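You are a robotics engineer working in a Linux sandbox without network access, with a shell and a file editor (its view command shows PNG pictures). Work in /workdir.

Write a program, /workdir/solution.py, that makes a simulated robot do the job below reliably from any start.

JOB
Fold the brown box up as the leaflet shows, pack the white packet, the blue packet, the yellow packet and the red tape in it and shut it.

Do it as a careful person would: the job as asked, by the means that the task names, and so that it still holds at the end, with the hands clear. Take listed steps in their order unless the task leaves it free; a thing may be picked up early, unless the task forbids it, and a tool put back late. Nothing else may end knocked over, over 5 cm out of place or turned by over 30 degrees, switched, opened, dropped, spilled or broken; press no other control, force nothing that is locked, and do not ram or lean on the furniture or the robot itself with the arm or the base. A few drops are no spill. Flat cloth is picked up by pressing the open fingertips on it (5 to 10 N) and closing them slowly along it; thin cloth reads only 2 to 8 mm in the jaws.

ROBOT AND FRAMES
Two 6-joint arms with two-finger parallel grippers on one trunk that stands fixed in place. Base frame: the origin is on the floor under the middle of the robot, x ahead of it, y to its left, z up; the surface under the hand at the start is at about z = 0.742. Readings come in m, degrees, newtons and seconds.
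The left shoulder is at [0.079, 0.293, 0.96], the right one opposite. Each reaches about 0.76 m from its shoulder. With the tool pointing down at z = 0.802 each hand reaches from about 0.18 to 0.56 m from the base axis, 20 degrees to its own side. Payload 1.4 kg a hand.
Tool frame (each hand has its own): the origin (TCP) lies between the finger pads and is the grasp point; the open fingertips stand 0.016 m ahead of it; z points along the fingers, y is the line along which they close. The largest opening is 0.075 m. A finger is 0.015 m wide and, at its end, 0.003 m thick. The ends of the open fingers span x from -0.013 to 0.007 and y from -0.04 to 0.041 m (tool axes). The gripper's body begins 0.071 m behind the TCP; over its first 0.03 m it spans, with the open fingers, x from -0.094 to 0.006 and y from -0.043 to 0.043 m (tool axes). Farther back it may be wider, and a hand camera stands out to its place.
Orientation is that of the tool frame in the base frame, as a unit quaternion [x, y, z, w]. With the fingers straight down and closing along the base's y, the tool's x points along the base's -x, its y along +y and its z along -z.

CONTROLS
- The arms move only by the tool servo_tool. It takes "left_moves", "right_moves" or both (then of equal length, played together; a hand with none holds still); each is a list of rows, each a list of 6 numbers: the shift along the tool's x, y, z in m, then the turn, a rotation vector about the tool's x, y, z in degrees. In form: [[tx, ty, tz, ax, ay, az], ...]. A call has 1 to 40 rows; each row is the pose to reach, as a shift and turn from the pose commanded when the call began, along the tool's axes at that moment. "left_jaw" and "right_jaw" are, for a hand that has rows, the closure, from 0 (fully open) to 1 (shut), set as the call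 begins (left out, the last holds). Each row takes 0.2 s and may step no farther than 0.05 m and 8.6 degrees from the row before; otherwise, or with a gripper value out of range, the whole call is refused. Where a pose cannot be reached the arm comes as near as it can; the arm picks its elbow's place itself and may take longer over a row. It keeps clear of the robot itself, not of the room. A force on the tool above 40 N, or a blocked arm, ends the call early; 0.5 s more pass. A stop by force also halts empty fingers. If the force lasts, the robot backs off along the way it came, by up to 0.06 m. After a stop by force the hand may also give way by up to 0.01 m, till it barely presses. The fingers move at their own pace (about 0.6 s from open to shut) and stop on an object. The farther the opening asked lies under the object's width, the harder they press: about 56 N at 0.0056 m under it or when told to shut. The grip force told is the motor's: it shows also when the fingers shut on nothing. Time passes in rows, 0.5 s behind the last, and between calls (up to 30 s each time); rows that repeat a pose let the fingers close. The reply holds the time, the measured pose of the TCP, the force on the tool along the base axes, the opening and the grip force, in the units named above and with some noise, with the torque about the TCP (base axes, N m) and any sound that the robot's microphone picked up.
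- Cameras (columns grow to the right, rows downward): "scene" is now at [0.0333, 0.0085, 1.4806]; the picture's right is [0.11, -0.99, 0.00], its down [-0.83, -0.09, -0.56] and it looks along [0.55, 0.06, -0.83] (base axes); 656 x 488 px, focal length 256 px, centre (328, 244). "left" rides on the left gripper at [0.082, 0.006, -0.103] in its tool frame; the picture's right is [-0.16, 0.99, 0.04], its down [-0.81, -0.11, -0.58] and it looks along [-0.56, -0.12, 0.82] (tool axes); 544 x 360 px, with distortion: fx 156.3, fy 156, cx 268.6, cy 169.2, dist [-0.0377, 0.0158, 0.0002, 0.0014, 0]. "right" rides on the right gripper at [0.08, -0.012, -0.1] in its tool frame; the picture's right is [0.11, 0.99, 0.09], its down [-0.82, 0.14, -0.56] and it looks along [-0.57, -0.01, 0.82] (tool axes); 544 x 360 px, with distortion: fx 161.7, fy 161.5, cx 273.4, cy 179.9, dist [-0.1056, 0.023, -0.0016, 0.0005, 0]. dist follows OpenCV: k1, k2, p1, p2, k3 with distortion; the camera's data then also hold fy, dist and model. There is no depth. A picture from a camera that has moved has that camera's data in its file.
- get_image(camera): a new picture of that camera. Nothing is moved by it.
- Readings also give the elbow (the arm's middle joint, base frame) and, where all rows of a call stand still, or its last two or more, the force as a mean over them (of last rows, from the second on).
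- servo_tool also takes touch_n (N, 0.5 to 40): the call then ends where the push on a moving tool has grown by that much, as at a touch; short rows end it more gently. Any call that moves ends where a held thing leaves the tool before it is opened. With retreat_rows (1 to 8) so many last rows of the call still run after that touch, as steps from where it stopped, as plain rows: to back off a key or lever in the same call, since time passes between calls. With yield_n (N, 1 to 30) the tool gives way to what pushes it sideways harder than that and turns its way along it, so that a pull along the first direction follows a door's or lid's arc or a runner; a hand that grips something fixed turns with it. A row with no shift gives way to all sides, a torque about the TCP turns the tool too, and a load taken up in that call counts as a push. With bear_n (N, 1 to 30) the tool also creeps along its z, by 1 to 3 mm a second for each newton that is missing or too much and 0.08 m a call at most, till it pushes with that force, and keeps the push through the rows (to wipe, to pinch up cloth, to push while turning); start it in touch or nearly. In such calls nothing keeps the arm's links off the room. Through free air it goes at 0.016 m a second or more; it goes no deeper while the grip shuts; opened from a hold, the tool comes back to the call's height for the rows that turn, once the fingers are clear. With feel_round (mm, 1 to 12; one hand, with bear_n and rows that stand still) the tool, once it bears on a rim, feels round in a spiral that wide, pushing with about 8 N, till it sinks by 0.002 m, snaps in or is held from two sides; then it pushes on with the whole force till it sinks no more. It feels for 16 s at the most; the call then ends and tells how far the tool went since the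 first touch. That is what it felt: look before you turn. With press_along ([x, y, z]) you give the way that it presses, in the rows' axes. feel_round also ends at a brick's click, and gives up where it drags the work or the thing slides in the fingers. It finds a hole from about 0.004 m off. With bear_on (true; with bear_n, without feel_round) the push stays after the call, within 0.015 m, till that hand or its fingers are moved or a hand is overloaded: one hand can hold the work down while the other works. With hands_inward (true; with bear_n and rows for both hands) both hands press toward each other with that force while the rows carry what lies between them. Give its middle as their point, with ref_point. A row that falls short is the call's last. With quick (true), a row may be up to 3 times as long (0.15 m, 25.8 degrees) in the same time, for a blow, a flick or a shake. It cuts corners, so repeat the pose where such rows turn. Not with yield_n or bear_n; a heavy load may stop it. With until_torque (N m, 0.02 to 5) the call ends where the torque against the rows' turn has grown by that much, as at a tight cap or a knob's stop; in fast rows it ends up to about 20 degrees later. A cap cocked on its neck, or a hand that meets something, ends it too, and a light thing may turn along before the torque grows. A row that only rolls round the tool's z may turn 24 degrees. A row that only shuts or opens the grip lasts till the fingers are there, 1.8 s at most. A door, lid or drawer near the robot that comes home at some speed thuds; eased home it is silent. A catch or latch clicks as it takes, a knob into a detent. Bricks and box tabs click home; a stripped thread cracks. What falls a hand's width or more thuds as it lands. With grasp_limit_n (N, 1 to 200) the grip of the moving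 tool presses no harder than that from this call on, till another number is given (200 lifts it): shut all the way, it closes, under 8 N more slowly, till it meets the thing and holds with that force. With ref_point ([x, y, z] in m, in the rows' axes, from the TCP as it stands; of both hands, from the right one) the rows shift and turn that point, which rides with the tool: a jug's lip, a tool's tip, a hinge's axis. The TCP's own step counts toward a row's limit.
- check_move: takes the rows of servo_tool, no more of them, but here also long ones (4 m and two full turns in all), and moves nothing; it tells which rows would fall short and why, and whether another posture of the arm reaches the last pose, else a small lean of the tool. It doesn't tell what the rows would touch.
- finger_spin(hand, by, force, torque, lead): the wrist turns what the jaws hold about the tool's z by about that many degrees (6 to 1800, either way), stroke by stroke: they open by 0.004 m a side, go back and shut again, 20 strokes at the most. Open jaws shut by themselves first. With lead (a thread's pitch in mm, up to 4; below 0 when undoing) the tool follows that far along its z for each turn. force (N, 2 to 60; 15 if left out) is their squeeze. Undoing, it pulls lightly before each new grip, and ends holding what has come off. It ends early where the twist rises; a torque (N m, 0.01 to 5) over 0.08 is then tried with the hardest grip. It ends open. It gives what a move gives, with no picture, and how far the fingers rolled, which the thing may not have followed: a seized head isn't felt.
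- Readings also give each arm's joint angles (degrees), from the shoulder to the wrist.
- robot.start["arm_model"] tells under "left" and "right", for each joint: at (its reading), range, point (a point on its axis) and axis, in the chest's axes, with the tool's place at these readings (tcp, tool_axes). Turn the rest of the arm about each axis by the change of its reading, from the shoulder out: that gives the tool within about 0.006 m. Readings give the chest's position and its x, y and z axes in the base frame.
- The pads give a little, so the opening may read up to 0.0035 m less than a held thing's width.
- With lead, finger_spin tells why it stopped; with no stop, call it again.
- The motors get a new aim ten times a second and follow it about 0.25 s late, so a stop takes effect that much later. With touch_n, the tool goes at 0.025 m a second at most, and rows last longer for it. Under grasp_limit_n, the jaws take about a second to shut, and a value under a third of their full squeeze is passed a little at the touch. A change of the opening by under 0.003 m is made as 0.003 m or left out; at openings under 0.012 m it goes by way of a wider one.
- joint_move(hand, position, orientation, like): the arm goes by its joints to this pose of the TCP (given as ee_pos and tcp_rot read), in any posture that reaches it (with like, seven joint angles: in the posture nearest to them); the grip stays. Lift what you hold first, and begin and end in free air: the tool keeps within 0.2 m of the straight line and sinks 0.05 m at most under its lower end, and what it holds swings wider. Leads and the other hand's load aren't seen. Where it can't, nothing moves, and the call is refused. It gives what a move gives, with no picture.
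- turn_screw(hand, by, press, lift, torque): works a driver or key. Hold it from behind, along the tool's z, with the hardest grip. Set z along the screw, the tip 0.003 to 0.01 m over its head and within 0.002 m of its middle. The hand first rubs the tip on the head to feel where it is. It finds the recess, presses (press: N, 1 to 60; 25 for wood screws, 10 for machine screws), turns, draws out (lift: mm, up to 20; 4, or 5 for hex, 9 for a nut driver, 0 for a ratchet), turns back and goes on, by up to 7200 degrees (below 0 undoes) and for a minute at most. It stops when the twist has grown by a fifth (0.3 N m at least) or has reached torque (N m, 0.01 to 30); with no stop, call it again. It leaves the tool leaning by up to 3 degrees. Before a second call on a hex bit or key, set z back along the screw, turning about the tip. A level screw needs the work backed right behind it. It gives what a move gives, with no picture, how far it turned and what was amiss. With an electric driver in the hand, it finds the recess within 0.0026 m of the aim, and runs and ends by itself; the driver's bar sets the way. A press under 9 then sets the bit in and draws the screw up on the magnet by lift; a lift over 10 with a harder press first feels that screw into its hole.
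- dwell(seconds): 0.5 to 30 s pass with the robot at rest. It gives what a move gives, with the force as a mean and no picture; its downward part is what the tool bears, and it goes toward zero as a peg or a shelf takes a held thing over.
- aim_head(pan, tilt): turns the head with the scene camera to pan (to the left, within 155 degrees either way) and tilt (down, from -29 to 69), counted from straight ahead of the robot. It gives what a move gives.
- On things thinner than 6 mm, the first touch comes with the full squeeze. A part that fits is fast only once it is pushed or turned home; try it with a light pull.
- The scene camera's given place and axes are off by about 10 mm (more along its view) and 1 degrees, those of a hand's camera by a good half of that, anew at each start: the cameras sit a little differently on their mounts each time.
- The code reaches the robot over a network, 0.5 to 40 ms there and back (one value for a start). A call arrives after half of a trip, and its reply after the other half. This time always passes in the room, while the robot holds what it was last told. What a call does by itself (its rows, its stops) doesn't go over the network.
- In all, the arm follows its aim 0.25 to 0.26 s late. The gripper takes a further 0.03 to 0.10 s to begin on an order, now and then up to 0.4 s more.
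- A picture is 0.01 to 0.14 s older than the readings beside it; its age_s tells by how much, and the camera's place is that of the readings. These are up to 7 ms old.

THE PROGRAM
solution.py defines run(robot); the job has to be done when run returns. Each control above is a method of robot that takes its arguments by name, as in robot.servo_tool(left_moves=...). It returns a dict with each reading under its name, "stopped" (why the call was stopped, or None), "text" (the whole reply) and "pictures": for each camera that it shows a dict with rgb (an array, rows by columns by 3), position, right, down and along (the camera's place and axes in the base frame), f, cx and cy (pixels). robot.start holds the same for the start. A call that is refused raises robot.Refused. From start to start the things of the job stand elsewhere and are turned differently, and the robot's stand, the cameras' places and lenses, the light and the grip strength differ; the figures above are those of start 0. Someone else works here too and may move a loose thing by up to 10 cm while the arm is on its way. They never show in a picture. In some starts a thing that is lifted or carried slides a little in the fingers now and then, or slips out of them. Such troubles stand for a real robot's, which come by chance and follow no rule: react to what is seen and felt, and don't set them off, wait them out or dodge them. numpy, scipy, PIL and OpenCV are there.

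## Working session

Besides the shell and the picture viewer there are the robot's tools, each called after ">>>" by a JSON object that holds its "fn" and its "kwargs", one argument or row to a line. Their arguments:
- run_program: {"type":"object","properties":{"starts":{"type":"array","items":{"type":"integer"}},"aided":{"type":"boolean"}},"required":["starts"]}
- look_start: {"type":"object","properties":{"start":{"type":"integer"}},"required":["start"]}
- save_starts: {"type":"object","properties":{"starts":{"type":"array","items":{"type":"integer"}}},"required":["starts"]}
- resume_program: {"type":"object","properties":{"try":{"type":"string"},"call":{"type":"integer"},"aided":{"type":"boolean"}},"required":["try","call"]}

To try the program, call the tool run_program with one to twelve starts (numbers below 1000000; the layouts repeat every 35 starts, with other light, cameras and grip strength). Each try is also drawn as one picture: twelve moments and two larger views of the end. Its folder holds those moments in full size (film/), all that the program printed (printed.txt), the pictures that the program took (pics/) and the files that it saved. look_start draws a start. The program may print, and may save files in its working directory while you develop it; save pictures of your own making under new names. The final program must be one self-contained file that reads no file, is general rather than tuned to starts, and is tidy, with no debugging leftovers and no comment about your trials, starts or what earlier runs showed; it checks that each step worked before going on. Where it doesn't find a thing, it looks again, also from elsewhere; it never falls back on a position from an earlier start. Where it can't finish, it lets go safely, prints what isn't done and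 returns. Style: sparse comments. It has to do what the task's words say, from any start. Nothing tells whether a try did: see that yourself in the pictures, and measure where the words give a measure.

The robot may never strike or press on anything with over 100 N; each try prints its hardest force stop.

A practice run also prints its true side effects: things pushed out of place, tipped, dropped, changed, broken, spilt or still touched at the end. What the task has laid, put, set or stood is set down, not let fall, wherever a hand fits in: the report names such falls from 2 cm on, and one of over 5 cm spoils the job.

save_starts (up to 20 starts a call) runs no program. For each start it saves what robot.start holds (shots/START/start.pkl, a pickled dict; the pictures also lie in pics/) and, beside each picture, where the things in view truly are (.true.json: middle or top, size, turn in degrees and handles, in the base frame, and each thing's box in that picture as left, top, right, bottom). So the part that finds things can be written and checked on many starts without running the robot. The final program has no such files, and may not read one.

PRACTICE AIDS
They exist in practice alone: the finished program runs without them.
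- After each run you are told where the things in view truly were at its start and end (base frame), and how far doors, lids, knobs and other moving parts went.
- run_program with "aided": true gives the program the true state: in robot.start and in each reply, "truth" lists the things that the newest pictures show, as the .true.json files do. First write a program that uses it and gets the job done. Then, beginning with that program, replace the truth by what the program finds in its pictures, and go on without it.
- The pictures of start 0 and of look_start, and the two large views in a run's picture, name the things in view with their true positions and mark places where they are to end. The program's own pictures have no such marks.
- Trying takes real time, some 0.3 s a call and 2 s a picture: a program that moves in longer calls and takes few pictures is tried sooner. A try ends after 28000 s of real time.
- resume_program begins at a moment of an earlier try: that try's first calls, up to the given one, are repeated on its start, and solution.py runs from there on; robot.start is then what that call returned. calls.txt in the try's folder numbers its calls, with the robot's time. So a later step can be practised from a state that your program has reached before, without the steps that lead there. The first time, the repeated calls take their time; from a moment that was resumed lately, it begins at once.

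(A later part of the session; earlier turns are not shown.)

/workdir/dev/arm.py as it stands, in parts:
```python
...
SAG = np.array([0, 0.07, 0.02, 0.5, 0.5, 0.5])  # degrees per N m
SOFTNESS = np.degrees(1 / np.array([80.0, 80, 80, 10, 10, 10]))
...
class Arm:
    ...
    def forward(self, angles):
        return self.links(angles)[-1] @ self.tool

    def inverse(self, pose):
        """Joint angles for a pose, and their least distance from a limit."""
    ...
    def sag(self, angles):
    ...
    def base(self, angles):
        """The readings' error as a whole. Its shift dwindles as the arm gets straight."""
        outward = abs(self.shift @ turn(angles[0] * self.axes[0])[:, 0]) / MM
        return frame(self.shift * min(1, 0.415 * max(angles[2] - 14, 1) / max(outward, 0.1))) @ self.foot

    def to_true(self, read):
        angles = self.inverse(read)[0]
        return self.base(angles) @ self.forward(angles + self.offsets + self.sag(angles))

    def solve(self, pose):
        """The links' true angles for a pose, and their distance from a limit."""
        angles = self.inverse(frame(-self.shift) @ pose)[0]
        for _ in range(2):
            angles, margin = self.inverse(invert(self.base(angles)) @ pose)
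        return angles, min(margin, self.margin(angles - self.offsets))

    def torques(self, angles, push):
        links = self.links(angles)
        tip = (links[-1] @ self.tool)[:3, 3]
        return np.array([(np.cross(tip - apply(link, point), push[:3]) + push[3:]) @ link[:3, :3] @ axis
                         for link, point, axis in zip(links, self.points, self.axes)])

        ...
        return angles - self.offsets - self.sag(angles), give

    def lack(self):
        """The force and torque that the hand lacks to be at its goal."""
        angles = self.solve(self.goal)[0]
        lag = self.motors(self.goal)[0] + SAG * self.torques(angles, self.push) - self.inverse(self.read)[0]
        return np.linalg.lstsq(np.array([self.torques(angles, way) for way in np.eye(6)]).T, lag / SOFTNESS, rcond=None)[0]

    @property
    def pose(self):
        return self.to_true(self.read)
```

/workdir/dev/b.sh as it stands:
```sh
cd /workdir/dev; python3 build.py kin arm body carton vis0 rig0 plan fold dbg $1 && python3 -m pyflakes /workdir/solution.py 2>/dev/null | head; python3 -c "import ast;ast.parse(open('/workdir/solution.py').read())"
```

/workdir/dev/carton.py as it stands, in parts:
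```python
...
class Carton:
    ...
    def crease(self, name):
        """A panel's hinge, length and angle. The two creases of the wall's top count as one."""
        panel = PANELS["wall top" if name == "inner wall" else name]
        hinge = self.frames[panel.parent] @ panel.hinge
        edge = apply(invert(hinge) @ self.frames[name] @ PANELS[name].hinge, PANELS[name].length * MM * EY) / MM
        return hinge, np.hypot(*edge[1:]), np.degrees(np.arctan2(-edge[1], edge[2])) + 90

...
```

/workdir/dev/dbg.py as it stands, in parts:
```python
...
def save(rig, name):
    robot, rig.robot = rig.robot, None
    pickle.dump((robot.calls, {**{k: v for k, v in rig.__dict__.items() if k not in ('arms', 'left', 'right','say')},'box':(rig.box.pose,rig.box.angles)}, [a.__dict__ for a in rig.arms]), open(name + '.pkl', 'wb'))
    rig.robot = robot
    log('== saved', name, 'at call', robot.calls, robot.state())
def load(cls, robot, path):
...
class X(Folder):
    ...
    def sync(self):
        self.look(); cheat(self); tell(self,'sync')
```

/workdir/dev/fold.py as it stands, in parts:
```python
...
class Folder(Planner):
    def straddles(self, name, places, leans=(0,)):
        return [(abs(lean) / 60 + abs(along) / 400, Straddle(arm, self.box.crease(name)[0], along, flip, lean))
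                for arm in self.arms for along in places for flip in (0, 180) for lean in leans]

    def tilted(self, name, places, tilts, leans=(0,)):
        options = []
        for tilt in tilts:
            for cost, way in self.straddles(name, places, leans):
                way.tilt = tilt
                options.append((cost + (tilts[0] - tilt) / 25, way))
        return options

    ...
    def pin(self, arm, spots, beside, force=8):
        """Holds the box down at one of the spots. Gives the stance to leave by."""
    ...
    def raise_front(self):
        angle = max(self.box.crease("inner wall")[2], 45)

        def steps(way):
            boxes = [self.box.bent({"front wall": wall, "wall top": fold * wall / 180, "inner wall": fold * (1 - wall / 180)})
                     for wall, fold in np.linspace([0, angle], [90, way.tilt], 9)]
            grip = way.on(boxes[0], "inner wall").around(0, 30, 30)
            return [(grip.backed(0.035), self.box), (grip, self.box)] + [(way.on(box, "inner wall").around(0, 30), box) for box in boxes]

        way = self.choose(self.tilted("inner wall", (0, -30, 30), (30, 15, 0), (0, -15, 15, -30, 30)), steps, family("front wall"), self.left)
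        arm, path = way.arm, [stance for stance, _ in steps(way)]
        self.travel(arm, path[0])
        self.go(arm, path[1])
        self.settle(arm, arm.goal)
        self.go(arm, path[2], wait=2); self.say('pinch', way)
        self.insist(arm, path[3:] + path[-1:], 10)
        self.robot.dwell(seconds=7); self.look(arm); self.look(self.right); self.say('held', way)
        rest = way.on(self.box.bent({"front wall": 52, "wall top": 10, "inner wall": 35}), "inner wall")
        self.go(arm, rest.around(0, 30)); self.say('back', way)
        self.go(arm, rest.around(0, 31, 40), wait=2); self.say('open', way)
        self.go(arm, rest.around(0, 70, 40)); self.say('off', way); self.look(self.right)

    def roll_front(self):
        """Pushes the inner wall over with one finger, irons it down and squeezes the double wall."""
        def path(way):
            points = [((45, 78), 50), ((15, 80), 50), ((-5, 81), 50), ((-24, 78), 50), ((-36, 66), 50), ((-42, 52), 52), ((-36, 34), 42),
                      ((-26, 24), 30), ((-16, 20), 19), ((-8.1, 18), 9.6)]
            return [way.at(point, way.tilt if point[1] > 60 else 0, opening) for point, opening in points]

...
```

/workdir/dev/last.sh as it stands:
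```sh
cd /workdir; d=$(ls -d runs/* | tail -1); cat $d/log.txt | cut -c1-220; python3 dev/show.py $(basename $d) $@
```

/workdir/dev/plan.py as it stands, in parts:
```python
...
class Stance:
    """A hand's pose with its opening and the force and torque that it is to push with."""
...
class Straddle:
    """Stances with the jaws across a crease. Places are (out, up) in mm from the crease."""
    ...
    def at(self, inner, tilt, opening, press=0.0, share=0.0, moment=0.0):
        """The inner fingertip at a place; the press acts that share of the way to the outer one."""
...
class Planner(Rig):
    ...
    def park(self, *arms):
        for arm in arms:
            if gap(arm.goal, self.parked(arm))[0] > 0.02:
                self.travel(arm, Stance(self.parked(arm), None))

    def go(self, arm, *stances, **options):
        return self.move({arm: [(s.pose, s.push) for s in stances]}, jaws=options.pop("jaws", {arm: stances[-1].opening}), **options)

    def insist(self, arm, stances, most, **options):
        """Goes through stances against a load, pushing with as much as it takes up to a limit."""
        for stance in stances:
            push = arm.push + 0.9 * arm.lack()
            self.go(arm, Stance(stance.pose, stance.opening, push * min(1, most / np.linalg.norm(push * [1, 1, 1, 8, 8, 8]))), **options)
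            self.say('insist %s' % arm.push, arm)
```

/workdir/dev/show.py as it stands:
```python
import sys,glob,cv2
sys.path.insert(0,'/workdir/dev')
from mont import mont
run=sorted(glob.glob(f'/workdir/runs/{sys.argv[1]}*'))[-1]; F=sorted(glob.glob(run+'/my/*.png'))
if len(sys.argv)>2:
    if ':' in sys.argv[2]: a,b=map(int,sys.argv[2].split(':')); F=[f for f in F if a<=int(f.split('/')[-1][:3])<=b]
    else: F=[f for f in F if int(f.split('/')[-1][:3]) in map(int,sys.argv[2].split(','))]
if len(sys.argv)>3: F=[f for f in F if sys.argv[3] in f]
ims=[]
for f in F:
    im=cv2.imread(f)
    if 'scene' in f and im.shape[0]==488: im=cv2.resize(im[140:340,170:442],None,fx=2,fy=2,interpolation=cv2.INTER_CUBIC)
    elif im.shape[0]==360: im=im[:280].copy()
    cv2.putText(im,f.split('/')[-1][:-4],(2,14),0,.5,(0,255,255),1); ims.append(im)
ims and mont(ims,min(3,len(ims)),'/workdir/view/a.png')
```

>>> {"fn": "resume_program", "kwargs": {
  "try": "038_start21",
  "call": 309,
  "aided": true
}}

```text
start 21: the program ran to its end; ended at 662 s after 83 calls; force stops 0; side effects: kit box inner is still touched; kit box back is still touched; picture: runs/040_start21/film.png
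truly, at the start (base frame, m): brown box middle [0.386, -0.063, 0.75], turned 173.0 degrees; white packet middle [0.472, 0.172, 0.759], turned 78.0 degrees; brown box inside top [0.386, -0.065, 0.751], turned 173.0 degrees; blue packet middle [0.594, 0.135, 0.759], turned 65.0 degrees; yellow packet middle [0.4, 0.222, 0.758], turned -19.0 degrees; red tape middle [0.324, 0.18, 0.758], turned 21.0 degrees; brown box right side middle [0.27, -0.05, 0.75], turned to 0.0 degrees (shut 90.0, open 0.0); brown box right back ear middle [0.256, -0.171, 0.75], turned to 0.0 degrees (shut 90.0, open 0.0); brown box inner wall middle [0.407, 0.115, 0.75], turned to 0.0 degrees (shut 90.0, open 0.0); brown box wall top middle [0.404, 0.087, 0.75], turned to -0.0 degrees (shut 90.0, open 0.0); brown box right front ear middle [0.284, 0.072, 0.75], turned to -0.0 degrees (shut 90.0, open 0.0); brown box back wall middle [0.373, -0.185, 0.75], turned to -0.0 degrees (shut 90.0, open 0.0); brown box front wall middle [0.4, 0.058, 0.75], turned to -0.0 degrees (shut 90.0, open 0.0); small buffing wheel middle [0.301, 0.381, 0.755], turned -74.0 degrees; knurled nut middle [0.372, 0.382, 0.756], turned 108.0 degrees; large buffing wheel middle [0.226, 0.389, 0.755], turned -97.0 degrees
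truly, at the end (base frame, m): brown box middle [0.377, -0.067, 0.75], turned 174.0 degrees; brown box inside top [0.376, -0.068, 0.751], turned 174.0 degrees; yellow packet middle [0.374, 0.273, 0.758], turned -19.0 degrees; red tape middle [0.324, 0.18, 0.758], turned 21.0 degrees; brown box back wall middle [0.364, -0.188, 0.75], turned to -0.0 degrees (shut 90.0, open 0.0); brown box inner wall middle [0.385, 0.017, 0.83], turned to 16.1 degrees (shut 90.0, open 0.0); brown box wall top middle [0.387, 0.028, 0.804], turned to 7.9 degrees (shut 90.0, open 0.0); brown box right back ear middle [0.297, -0.154, 0.782], turned to 86.6 degrees (shut 90.0, open 0.0); brown box front wall middle [0.387, 0.029, 0.776], turned to 90.8 degrees (shut 90.0, open 0.0); brown box left back ear middle [0.435, -0.169, 0.781], turned to 84.8 degrees (shut 90.0, open 0.0); brown box right front ear middle [0.317, 0.032, 0.782], turned to 91.8 degrees (shut 90.0, open 0.0); brown box left front ear middle [0.454, 0.018, 0.781], turned to 91.6 degrees (shut 90.0, open 0.0); brown box lid middle [0.352, -0.305, 0.75], turned to 0.0 degrees (shut 90.0, open 0.0); brown box right side middle [0.279, -0.057, 0.775], turned to 76.1 degrees (shut 90.0, open 0.0); brown box left side middle [0.473, -0.077, 0.775], turned to 78.0 degrees (shut 90.0, open 0.0); brown box right lid wing middle [0.245, -0.297, 0.75], turned to 0.0 degrees (shut 90.0, open 0.0)
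truly, parts that move: brown box right side turns from 90 (shut) to 0 (open) degrees: 0 at the start, 0 to 80.9 on the way, 76.1 at the end; brown box right back ear turns from 90 (shut) to 0 (open) degrees: 0 at the start, -0.3 to 146.9 on the way, 86.6 at the end; brown box inner wall turns from 90 (shut) to 0 (open) degrees: 0 at the start, 0 to 45.8 on the way, 16.1 at the end; brown box wall top turns from 90 (shut) to 0 (open) degrees: -0 at the start, -0 to 21.8 on the way, 7.9 at the end; brown box right front ear turns from 90 (shut) to 0 (open) degrees: -0 at the start, -0.3 to 152.1 on the way, 91.8 at the end; brown box back wall turns from 90 (shut) to 0 (open) degrees: -0 at the start, -0.2 to 6.5 on the way, -0 at the end; brown box front wall turns from 90 (shut) to 0 (open) degrees: -0 at the start, -0 to 90.8 on the way, 90.8 at the end; brown box left front ear turns from 90 (shut) to 0 (open) degrees: -0.2 at the start, -0.2 to 150.9 on the way, 91.6 at the end
```

```bash
cd /workdir && bash dev/last.sh
```

```text
310 sync: | box379,-69,750/174/0 Ls=82 Rs=81 in=29 top=11
  choose {'things': 1} -0.84 ('right', [('lean', 15), ('roll', -45), ('bank', 0)])
  choose {'arm': 1} -1.00 ('left', [('lean', 15), ('roll', 0), ('bank', 0)])
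322 held: r -67.7,60.7,29.4 e-7,0,2 F2,1,1 | LBe=144 Ls=78
326 sync: | box378,-68,750/174/0 LBe=85
  choose {'things': 2} -0.53 ('right', [('lean', 0), ('roll', -90), ('bank', 0)])
  choose {'things': 1} -1.00 ('left', [('lean', 15), ('roll', 0), ('bank', 0)])
338 held: r 66.7,59.3,27.5 e5,-1,-1 F-2,1,-1 | RBe=147 Rs=77
342 sync: | box377,-67,750/174/0 RBe=87
  choose {'things': 1} -0.78 ('left', [('lean', 15), ('roll', 90), ('bank', 0)])
  choose {'table': 1} -1.00 ('right', [('lean', 15), ('roll', 0), ('bank', 0)])
353 held: l -72.3,-56.6,31.2 e-6,1,2 F5,-3,1 | LFe=151
357 sync: | LFe=89
  choose {'things': 2} -0.53 ('left', [('lean', 0), ('roll', 90), ('bank', 0)])
  choose {'table': 1} -1.00 ('right', [('lean', 15), ('roll', 0), ('bank', 0)])
369 held: l 69.2,-58.7,29.7 e5,1,-1 F1,-1,0 | RFe=152 Rs=76
373 sync: | RFe=90
== saved b at call 373 box377,-67,750/174/0 LBe=85 LFe=89 Ls=78 RBe=87 RFe=90 Rs=76 bw=-0 flap=0 fw=0 in=29 top=11
  choose {'arm': 1, 'things': 1} -1.00 ('right', [('lean', 15), ('roll', 0), ('bank', 0)])
  choose {'reach': 17, 'touched': 2} -0.50 ('left', [('along', 0), ('flip', 0), ('lean', -30), ('tilt', 30)])
384 pinch [29.1 24.8 30.6 23.3] r-0.2: l -0.9,-177.5,24.0 e-1,1,0 F1,-0,1 o2.1 | fw=1 in=31 top=12
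385 insist [-1.4  0.4  0.9  0.1 -0.2  0.2]: l -0.6,-173.2,40.2 e-1,-0,1 F-1,-1,-2 o2.1 | box377,-67,754/174/2 bw=2 fw=3 in=35 top=14
386 insist [-0.2  0.  -0.4 -0.  -0.   0.1]: l -0.4,-167.6,52.7 e-0,-3,-0 F1,-1,-2 o2.1 | box377,-67,757/174/4 bw=4 fw=5 in=39 top=16
387 insist [ 2.1 -2.4 -0.4  0.4  0.6  0. ]: l -0.7,-160.1,62.7 e-1,-6,-2 F3,-5,0 o2.1 | box377,-67,759/174/5 bw=5 fw=8 in=43 top=19
388 insist [ 0.7 -2.4 -0.5  0.   0.3  0.2]: l -0.4,-152.0,73.1 e-0,-11,-2 F1,-5,0 o2.1 | box377,-67,761/174/6 bw=6 fw=12 in=46 top=21
389 insist [ 1.9 -5.5 -0.4  0.3  0.9  0.4]: l 0.6,-140.4,80.7 e1,-14,-2 F2,-7,0 o2.1 | box377,-67,759/174/6 fw=25 in=44 top=22
390 insist [ 1.1 -6.6 -0.6  0.2  0.8  0.5]: l 1.1,-101.3,87.4 e1,9,1 F3,-8,2 o2.1 | box377,-67,750/174/0 bw=0 fw=79 in=13 top=7
391 insist [ 0.4 -4.9 -1.5 -0.   0.3  0.3]: l 0.8,-85.9,86.8 e1,8,-1 F1,-6,2 o2.1 | LFe=91 RFe=91 fw=90 in=12
  # 392 servo_tool  ['left hand out of reach, approached as far as the arm can: row 2 (row 2: the arm would meet the other arm; short by 0.001 m and 8.0 degrees)']
```

```bash
cd /workdir
python3 - <<'EOF'
p='dev/plan.py'; t=open(p).read()
t=t.replace('''            push = arm.push + 0.9 * arm.lack()
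            self.go(arm, Stance(stance.pose, stance.opening, push * min(1, most / np.linalg.norm(push * [1, 1, 1, 8, 8, 8]))), **options)''','''            push = (arm.push + 0.9 * arm.lack()) * [1, 1, 1, 0, 0, 0]
            self.go(arm, Stance(stance.pose, stance.opening, push * min(1, most / np.linalg.norm(push))), **options)''')
t=t.replace("'insist %s' % arm.push,","'insist %s' % (arm.push[:3] @ self.box.pose[:3, :3]),")
open(p,'w').write(t)
p='dev/fold.py'; t=open(p).read()
t=t.replace('''"wall top": fold * wall / 180, "inner wall": fold * (1 - wall / 180)})
                     for wall, fold in np.linspace([0, angle], [90, way.tilt], 9)]''','''"wall top": fold / 3, "inner wall": fold * 2 / 3})
                     for wall, fold in [(0, angle), (10, 55), (20, 55), (30, 50), (40, 42), (50, 35), (60, 28), (70, 20), (80, 12)]]''')
t=t.replace('''self.tilted("inner wall", (0, -30, 30), (30, 15, 0), (0, -15, 15, -30, 30))''','''self.straddles("inner wall", (0, -30, 30), (0, -15, 15, -30, 30))''')
t=t.replace('''{"front wall": 52, "wall top": 10, "inner wall": 35}''','''{"front wall": 48, "wall top": 10, "inner wall": 25}''')
open(p,'w').write(t)
EOF
cat > dev/x3.py <<'EOF'
from dbg import *
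def run(robot):
    rig = load(X, robot, '040_start21/b'); rig.sync()
    rig.quiet=()
    rig.park(rig.left)
    up=rig.pin(rig.right,[('floor',(0,40))],[Stance(Straddle(rig.left,rig.box.crease('front wall')[0],0,f,0).at((-42,52),0,52).pose,.05) for f in (0,)],18)
    rig.raise_front(); rig.go(rig.right,up); rig.sync(); save(rig,'c')
    up=rig.pin(rig.right,[('floor',(0,85))],[Stance(Straddle(rig.left,rig.box.crease('front wall')[0],0,f,0).at((-62,52),0,52).pose,.05) for f in (0,)],14)
    rig.roll_front(); rig.go(rig.right,up); rig.sync(); save(rig,'d')
EOF
bash dev/b.sh x3
```

```text
(no output)
```

>>> {"fn": "resume_program", "kwargs": {
  "try": "040_start21",
  "call": 373,
  "aided": true
}}

```text
start 21: the program ran to its end; ended at 709 s after 68 calls; force stops 0; side effects: kit box inner is still touched; picture: runs/041_start21/film.png
truly, at the start (base frame, m): brown box middle [0.386, -0.063, 0.75], turned 173.0 degrees; white packet middle [0.472, 0.172, 0.759], turned 78.0 degrees; brown box inside top [0.386, -0.065, 0.751], turned 173.0 degrees; blue packet middle [0.594, 0.135, 0.759], turned 65.0 degrees; yellow packet middle [0.4, 0.222, 0.758], turned -19.0 degrees; red tape middle [0.324, 0.18, 0.758], turned 21.0 degrees; brown box right side middle [0.27, -0.05, 0.75], turned to 0.0 degrees (shut 90.0, open 0.0); brown box right back ear middle [0.256, -0.171, 0.75], turned to 0.0 degrees (shut 90.0, open 0.0); brown box inner wall middle [0.407, 0.115, 0.75], turned to 0.0 degrees (shut 90.0, open 0.0); brown box wall top middle [0.404, 0.087, 0.75], turned to -0.0 degrees (shut 90.0, open 0.0); brown box right front ear middle [0.284, 0.072, 0.75], turned to -0.0 degrees (shut 90.0, open 0.0); brown box back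 wall middle [0.373, -0.185, 0.75], turned to -0.0 degrees (shut 90.0, open 0.0); brown box front wall middle [0.4, 0.058, 0.75], turned to -0.0 degrees (shut 90.0, open 0.0); small buffing wheel middle [0.301, 0.381, 0.755], turned -74.0 degrees; knurled nut middle [0.372, 0.382, 0.756], turned 108.0 degrees; large buffing wheel middle [0.226, 0.389, 0.755], turned -97.0 degrees
truly, at the end (base frame, m): brown box middle [0.373, -0.088, 0.75], turned 172.0 degrees; white packet middle [0.472, 0.172, 0.759], turned 78.0 degrees; brown box inside top [0.373, -0.09, 0.751], turned 172.0 degrees; blue packet middle [0.594, 0.135, 0.759], turned 65.0 degrees; yellow packet middle [0.374, 0.273, 0.758], turned -19.0 degrees; red tape middle [0.324, 0.18, 0.758], turned 21.0 degrees; brown box inner wall middle [0.391, 0.035, 0.827], turned to 10.0 degrees (shut 90.0, open 0.0); brown box wall top middle [0.39, 0.031, 0.799], turned to 10.8 degrees (shut 90.0, open 0.0); brown box front wall middle [0.389, 0.019, 0.773], turned to 62.7 degrees (shut 90.0, open 0.0); brown box right front ear middle [0.318, 0.014, 0.782], turned to 89.7 degrees (shut 90.0, open 0.0); brown box right back ear middle [0.291, -0.172, 0.782], turned to 86.5 degrees (shut 90.0, open 0.0); brown box back wall middle [0.356, -0.209, 0.75], turned to 0.0 degrees (shut 90.0, open 0.0); brown box left front ear middle [0.454, -0.005, 0.781], turned to 89.0 degrees (shut 90.0, open 0.0); brown box left back ear middle [0.428, -0.193, 0.781], turned to 84.8 degrees (shut 90.0, open 0.0); brown box right side middle [0.277, -0.075, 0.775], turned to 76.1 degrees (shut 90.0, open 0.0); brown box left side middle [0.469, -0.102, 0.775], turned to 78.0 degrees (shut 90.0, open 0.0)
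truly, parts that move: brown box right side turns from 90 (shut) to 0 (open) degrees: 0 at the start, 0 to 80.9 on the way, 76.1 at the end; brown box right back ear turns from 90 (shut) to 0 (open) degrees: 0 at the start, 0 to 86.6 on the way, 86.5 at the end; brown box inner wall turns from 90 (shut) to 0 (open) degrees: 0 at the start, -3 to 40.8 on the way, 10 at the end; brown box wall top turns from 90 (shut) to 0 (open) degrees: -0 at the start, -0 to 17.5 on the way, 10.8 at the end; brown box right front ear turns from 90 (shut) to 0 (open) degrees: -0 at the start, -0.3 to 152.1 on the way, 89.7 at the end; brown box back wall turns from 90 (shut) to 0 (open) degrees: -0 at the start, -0.2 to 0.1 on the way, 0 at the end; brown box front wall turns from 90 (shut) to 0 (open) degrees: -0 at the start, -0 to 90.8 on the way, 62.7 at the end; brown box left front ear turns from 90 (shut) to 0 (open) degrees: -0.2 at the start, -0.2 to 150.9 on the way, 89 at the end
```

```bash
cd /workdir && bash dev/last.sh
```

```text
374 sync: | box377,-67,750/174/0 LBe=85 LFe=89 Ls=78 RBe=87 RFe=90 Rs=76 in=29 top=11
  choose {'arm': 26, 'things': 8} -0.39 ('right', [('lean', 15), ('roll', -45), ('bank', 0)])
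  choose {'touched': 1} -1.00 ('left', [('along', 0), ('flip', 0), ('lean', 0)])
386 pinch [27.  23.7 28.5 22.3] r0.1: l 1.6,-175.5,23.0 e2,-0,0 F0,0,0 o2.1 | fw=2 in=31 top=13
387 insist [-1.8 -0.1 -0.5]: l -0.8,-167.9,35.0 e-1,-3,-4 F1,0,-1 o2.1 | fw=7 in=41 top=17
388 insist [-1.   0.4  0.8]: l -0.3,-159.5,46.6 e-0,-2,-4 F-4,0,-3 o2.1 | box377,-66,750/174/0 fw=18 in=40 top=18
389 insist [-2.9  1.7  2.5]: l -1.4,-150.4,59.6 e-1,0,-0 F6,-4,-2 o2.1 | box378,-67,750/173/0 fw=32 in=33 top=16
390 insist [-4.5  2.9  3.1]: l -3.1,-140.4,70.4 e-3,3,3 F-0,-1,-1 o2.1 | fw=46 in=24 top=12
391 insist [1.3 0.7 1.7]: l 0.5,-137.2,73.2 e1,-2,-2 F-4,1,-4 o2.1 | fw=49 in=25
392 insist [0.6 1.1 2.5]: l 0.2,-128.7,77.7 e0,-3,-3 F-1,-2,-4 o2.1 | fw=57 in=22 top=10
393 insist [-3.5  3.5  4.2]: l -1.7,-112.3,84.3 e-2,3,-0 F-2,-1,-4 o2.1 | fw=73 in=11 top=6
394 insist [-7.4  5.1  4.4]: l -9.0,-96.0,86.5 e-9,9,-0 F3,-5,-6 o2.1 | box381,-69,750/172/0 fw=87 in=-3
395 insist [-7.7  5.1  3.9]: l -10.2,-96.2,86.1 e-10,9,-1 F3,-3,-4 o2.1 | box381,-70,750/171/0 fw=88
398 held [-52.5  86.1 -50.4  86. ] r-2.4: l -10.2,-96.2,86.1 e-10,9,-1 F3,-3,-4 o2.1 | box382,-70,750/171/0
399 back [-13.4  74.6 -11.3  74.3] r-0.5: l -8.2,-135.4,74.4 e-8,3,1 F-2,0,0 o2.1 | box381,-70,750/172/0 fw=53 in=16 top=13
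400 open [-28.6  77.9  11.1  72.9] r-0.2: l 0.4,-138.9,75.4 e0,-1,1 F1,-0,0 o40.0 | box381,-69,750/172/0 fw=49 in=13 top=12
401 off [-24.  115.1  15.7 110.3] r0.0: l -0.0,-143.6,112.7 e-0,-1,-0 F-2,1,-0 o40.0 |
404 sync: | box377,-71,750/172/0
== saved c at call 404 box377,-71,750/172/0 LBe=85 LFe=89 Ls=78 RBe=87 RFe=90 Rs=76 bw=0 fw=49 in=13 top=12
  choose {'arm': 8, 'things': 10} -0.54 ('right', [('lean', 15), ('roll', -45), ('bank', 0)])
  choose {'touched': 1, 'reach': 1, 'things': 1} -0.75 ('left', [('along', 0), ('flip', 0), ('lean', -15), ('tilt', 0)])
411 insist [ 3.5 -1.2 -0.4]: l 28.6,-178.6,73.2 e29,-12,-7 F1,-1,1 o50.2 | fw=42 in=11 top=11
413 insist [ 1.1 -0.1 -0.4]: l 11.2,-140.2,77.9 e11,-4,-4 F2,-2,0 o50.2 |
415 insist [ 1.2 -0.4 -0.3]: l 11.1,-124.5,79.4 e11,-8,-3 F2,-1,0 o50.2 | fw=50 in=12 top=12
417 insist [ 1.7 -0.3 -0.5]: l 14.8,-106.6,75.4 e15,-9,-5 F3,-3,1 o50.2 | fw=60 in=13
419 insist [-5.2  4.4  0.8]: l -41.1,-54.3,91.4 e-41,31,23 F-2,0,0 o50.2 | LFe=92 RFe=93 fw=91 in=18 top=15
421 insist [ 1.5 -0.6 -1.1]: l 10.7,-93.8,48.5 e11,-13,-5 F0,-1,1 o53.3 | LFe=89 RFe=90 fw=67 in=13 top=13
423 insist [ 2.1 -0.6 -0.9]: l 18.1,-98.8,30.3 e18,-17,-6 F-0,-0,2 o41.9 | fw=68
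425 insist [-0.5  1.5 -1. ]: l 16.4,-99.2,30.3 e16,-14,4 F1,-1,7 o30.4 | fw=73 in=10
427 insist [-3.4  3.3 -5. ]: l 14.8,-100.2,31.2 e15,-10,9 F8,-5,14 o19.5 | fw=78 in=6 top=11
429 insist [ -4.4   3.9 -10.5]: l 14.3,-100.8,31.8 e14,-8,12 F6,-3,21 o9.6 | fw=83 in=4 top=7
431 squeeze [ 1.8 33.2  4.1 33.2] r0.9: l 13.9,-99.5,33.2 e14,-6,13 F2,-0,8 o2.3 | box377,-72,750/172/0 LFe=90 fw=90 in=-1 top=3
433 push [ 2.4 32.3  4.7 32.4] r1.0: l 14.8,-100.2,32.4 e15,-7,12 F1,-1,19 o2.3 |
435 hard [ 1.4 33.1  3.5 33.1] r0.8: l 14.1,-99.1,33.1 e14,-6,13 F3,-2,10 o2.1 | in=0
437 open [-12.   30.9  18.4  31.5] r1.0: l 11.6,-99.8,31.2 e12,-6,11 F3,-1,5 o30.4 | LFe=89 fw=75 in=9 top=11
438 off [-14.   76.2  16.1  76.7] r1.0: l 15.6,-97.7,76.5 e0,-4,-1 F-0,-1,-0 o30.2 | RBe=86 fw=74 in=10
441 sync: | box373,-88,750/172/0 fw=63
== saved d at call 441 box373,-88,750/172/0 LBe=85 LFe=89 Ls=78 RBe=86 RFe=90 Rs=76 bw=0 fw=63 in=10 top=11
```

```bash
cd /workdir && python3 - <<'EOF'
p='dev/arm.py'; t=open(p).read()
a=t.index('    def lack('); b=t.index('    @property')
t=t[:a]+'''    def lack(self):
        """The push that the fingertips lack to be at their goal."""
        angles = self.solve(self.goal)[0]
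        levers = np.array([self.torques(angles, way) for way in np.eye(6)[:3]])
        return np.r_[np.linalg.solve(levers * np.radians(SOFTNESS) @ levers.T, (self.goal - self.pose)[:3, 3]), 0, 0, 0]

'''+t[b:]
t=t.replace('''    def to_true(self, read):
        angles = self.inverse(read)[0]
        return self.base(angles) @ self.forward(angles + self.offsets + self.sag(angles))''','''    def to_true(self, read, push=np.zeros(6)):
        angles = self.inverse(read)[0]
        give = SAG * self.torques(angles, push) if np.any(push) else 0
        return self.base(angles) @ self.forward(angles + self.offsets + self.sag(angles) - give)''')
t=t.replace("return self.to_true(self.read)","return self.to_true(self.read, self.push)")
open(p,'w').write(t)
p='dev/plan.py'; t=open(p).read()
t=t.replace("(arm.push + 0.9 * arm.lack()) * [1, 1, 1, 0, 0, 0]","arm.push + 0.7 * arm.lack()")
open(p,'w').write(t)
p='dev/fold.py'; t=open(p).read()
t=t.replace("[(0, angle), (10, 55), (20, 55), (30, 50), (40, 42), (50, 35), (60, 28), (70, 20), (80, 12)]","[(0, angle), (10, 55), (20, 55), (30, 50), (40, 45), (50, 40), (60, 35), (70, 32), (80, 30)]")
t=t.replace("self.insist(arm, path[3:] + path[-1:], 10)","self.go(arm, *path[3:], speed=0.04)")
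t=t.replace('''{"front wall": 48, "wall top": 10, "inner wall": 25}''','''{"front wall": 42, "wall top": 13, "inner wall": 27}''')
open(p,'w').write(t)
EOF
bash dev/b.sh x3
```

```text
(no output)
```

>>> {"fn": "resume_program", "kwargs": {
  "try": "040_start21",
  "call": 373,
  "aided": true
}}

```text
start 21: the program ran to its end; ended at 704 s after 60 calls; force stops 0; side effects: kit box inner is still touched; picture: runs/042_start21/film.png
truly, at the start (base frame, m): brown box middle [0.386, -0.063, 0.75], turned 173.0 degrees; white packet middle [0.472, 0.172, 0.759], turned 78.0 degrees; brown box inside top [0.386, -0.065, 0.751], turned 173.0 degrees; blue packet middle [0.594, 0.135, 0.759], turned 65.0 degrees; yellow packet middle [0.4, 0.222, 0.758], turned -19.0 degrees; red tape middle [0.324, 0.18, 0.758], turned 21.0 degrees; brown box right side middle [0.27, -0.05, 0.75], turned to 0.0 degrees (shut 90.0, open 0.0); brown box right back ear middle [0.256, -0.171, 0.75], turned to 0.0 degrees (shut 90.0, open 0.0); brown box inner wall middle [0.407, 0.115, 0.75], turned to 0.0 degrees (shut 90.0, open 0.0); brown box wall top middle [0.404, 0.087, 0.75], turned to -0.0 degrees (shut 90.0, open 0.0); brown box right front ear middle [0.284, 0.072, 0.75], turned to -0.0 degrees (shut 90.0, open 0.0); brown box back wall middle [0.373, -0.185, 0.75], turned to -0.0 degrees (shut 90.0, open 0.0); brown box front wall middle [0.4, 0.058, 0.75], turned to -0.0 degrees (shut 90.0, open 0.0); small buffing wheel middle [0.301, 0.381, 0.755], turned -74.0 degrees; knurled nut middle [0.372, 0.382, 0.756], turned 108.0 degrees; large buffing wheel middle [0.226, 0.389, 0.755], turned -97.0 degrees
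truly, at the end (base frame, m): brown box middle [0.369, -0.073, 0.75], turned 174.0 degrees; white packet middle [0.472, 0.172, 0.759], turned 78.0 degrees; brown box inside top [0.368, -0.075, 0.751], turned 174.0 degrees; blue packet middle [0.594, 0.135, 0.759], turned 65.0 degrees; yellow packet middle [0.374, 0.273, 0.758], turned -19.0 degrees; red tape middle [0.324, 0.18, 0.758], turned 21.0 degrees; brown box inner wall middle [0.38, 0.038, 0.819], turned to 53.7 degrees (shut 90.0, open 0.0); brown box wall top middle [0.381, 0.052, 0.796], turned to 15.9 degrees (shut 90.0, open 0.0); brown box front wall middle [0.38, 0.037, 0.771], turned to 57.1 degrees (shut 90.0, open 0.0); brown box right back ear middle [0.293, -0.161, 0.779], turned to 86.5 degrees (shut 90.0, open 0.0); brown box right front ear middle [0.313, 0.027, 0.779], turned to 89.8 degrees (shut 90.0, open 0.0); brown box back wall middle [0.356, -0.195, 0.75], turned to -0.0 degrees (shut 90.0, open 0.0); brown box left front ear middle [0.444, 0.014, 0.779], turned to 87.1 degrees (shut 90.0, open 0.0); brown box left back ear middle [0.425, -0.175, 0.779], turned to 84.8 degrees (shut 90.0, open 0.0); brown box right side middle [0.274, -0.063, 0.775], turned to 82.4 degrees (shut 90.0, open 0.0); brown box left side middle [0.463, -0.083, 0.775], turned to 82.6 degrees (shut 90.0, open 0.0)
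truly, parts that move: brown box right side turns from 90 (shut) to 0 (open) degrees: 0 at the start, 0 to 92 on the way, 82.4 at the end; brown box right back ear turns from 90 (shut) to 0 (open) degrees: 0 at the start, 0 to 86.6 on the way, 86.5 at the end; brown box inner wall turns from 90 (shut) to 0 (open) degrees: 0 at the start, 0 to 82.5 on the way, 53.7 at the end; brown box wall top turns from 90 (shut) to 0 (open) degrees: -0 at the start, -0 to 28.3 on the way, 15.9 at the end; brown box right front ear turns from 90 (shut) to 0 (open) degrees: -0 at the start, -0 to 135.5 on the way, 89.8 at the end; brown box back wall turns from 90 (shut) to 0 (open) degrees: -0 at the start, -0 to 2.2 on the way, -0 at the end; brown box front wall turns from 90 (shut) to 0 (open) degrees: -0 at the start, -0 to 83.2 on the way, 57.1 at the end; brown box left front ear turns from 90 (shut) to 0 (open) degrees: 89.1 at the start, 87.1 to 125.2 on the way, 87.1 at the end
```

```bash
cd /workdir && bash dev/last.sh 395:440 right
```

```text
374 sync: | box377,-67,750/174/0 LBe=85 LFe=89 Ls=78 RBe=87 RFe=90 Rs=76 in=29 top=11
  choose {'arm': 26, 'things': 8} -0.39 ('right', [('lean', 15), ('roll', -45), ('bank', 0)])
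  choose {'reach': 6, 'touched': 1} -0.75 ('left', [('along', 0), ('flip', 0), ('lean', -15)])
385 pinch [28.  23.6 29.5 22.2] r0.1: l 1.5,-176.5,22.9 e1,0,-1 F2,1,1 o2.1 | fw=1 in=31 top=12
  # 386 servo_tool  ['the left forearm leant on something, up to 11 N']
  # 387 dwell  ['the left forearm leant on something, up to 11 N']
389 held [-41.3  88.5 -39.3  89.2] r0.5: l 1.6,-107.4,88.9 e2,-13,2 F8,-8,-4 o2.1 | box378,-67,754/174/2 bw=2 fw=67 in=29
  # 390 servo_tool  ['the left forearm leant on something, up to 8 N']
390 back [-3.5 69.  -1.4 68.7] r0.0: l 2.3,-145.3,68.9 e2,-2,-2 F-4,1,-1 o2.1 | box377,-66,750/174/0 bw=0 fw=41
391 open [-21.7  71.1  17.9  65.7] r0.2: l 2.4,-145.8,68.4 e2,-3,-4 F-0,-1,0 o40.0 | fw=37
392 off [-19.6 113.5  20.  107.8] r-0.2: l 0.3,-147.9,110.6 e0,1,-0 F1,1,-1 o40.0 |
395 sync: | box370,-71,750/174/0 fw=36
== saved c at call 395 box370,-71,750/174/0 LBe=85 LFe=89 Ls=78 RBe=87 RFe=90 Rs=76 bw=-0 fw=36 in=29 top=12
  choose {'arm': 10, 'things': 12} -0.51 ('right', [('lean', 15), ('roll', -45), ('bank', 0)])
  choose {'reach': 1, 'touched': 1, 'things': 1} -0.75 ('left', [('along', 0), ('flip', 0), ('lean', -15), ('tilt', 0)])
403 insist [0.1 0.  0.5]: l -0.4,-165.8,80.9 e-0,1,1 F2,-1,-0 o50.2 |
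405 insist [ 0.1 -0.   0.2]: l 0.7,-136.6,82.3 e1,-0,0 F1,-1,1 o50.2 | RBe=86
407 insist [-0.  -0.   0.1]: l 0.8,-121.0,83.4 e1,-4,0 F2,-1,0 o50.2 | fw=42 in=32 top=13
409 insist [-0.1  0.5 -0.3]: l 0.2,-102.4,81.3 e0,-5,1 F1,-2,1 o50.2 | fw=50 in=37 top=15
411 insist [-0.2  1.1 -0.9]: l -0.6,-90.0,73.5 e-1,-4,6 F4,-5,3 o50.2 | fw=53 in=50 top=22
413 insist [-0.4  1.8 -2.7]: l -0.2,-80.3,59.2 e-0,0,5 F-0,-1,6 o50.2 | fw=51 in=82 top=28
415 insist [-0.8  2.  -4.2]: l -0.3,-81.8,58.8 e-0,-0,23 F4,-3,16 o41.9 | LFe=90 RFe=94 fw=54
417 insist [ -2.4   3.2 -11.2]: l -1.5,-77.4,59.5 e-1,8,34 F6,-2,25 o30.4 | LFe=109 Ls=82 RFe=114 Rs=81 fw=66
419 insist [ -2.6   2.2 -11.5]: l -2.6,-70.1,56.8 e-3,20,35 F5,-1,25 o19.2 | LFe=125 Ls=90 RFe=135 Rs=92 fw=80
421 insist [ -2.8   0.9 -11.6]: l -3.3,-73.5,56.4 e-3,20,36 F6,0,26 o10.9 | LFe=122 Ls=89 fw=81
423 squeeze [-19.9  53.9 -19.9  53.9] r-4.1: l -3.6,-76.7,53.9 e-4,17,34 F3,0,12 | LFe=89 Ls=83 RFe=136 fw=83 in=81
425 push [-20.2  55.2 -20.2  55.2] r-4.4: l -4.0,-76.4,55.2 e-4,17,35 F3,-0,23 | RFe=135
427 hard [-20.1  53.9 -20.1  53.9] r-4.1: l -3.5,-76.5,53.9 e-3,17,34 F3,-0,13 |
429 open [-48.1  57.7 -18.4  54.4] r-6.3: l -3.6,-63.3,56.1 e-4,30,36 F4,2,11 o29.9 | LFe=88 RFe=132 fw=82 in=82
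430 off [-19.6  79.7  10.3  79.8] r0.2: l 10.8,-91.9,79.8 e-5,1,2 F-4,2,-0 o29.9 | LFe=87 RFe=90 Rs=82 fw=59 in=55 top=16
433 sync: | box369,-73,750/174/0 fw=57 in=54
== saved d at call 433 box369,-73,750/174/0 LBe=85 LFe=87 Ls=83 RBe=86 RFe=90 Rs=82 bw=-0 fw=57 in=54 top=16
```

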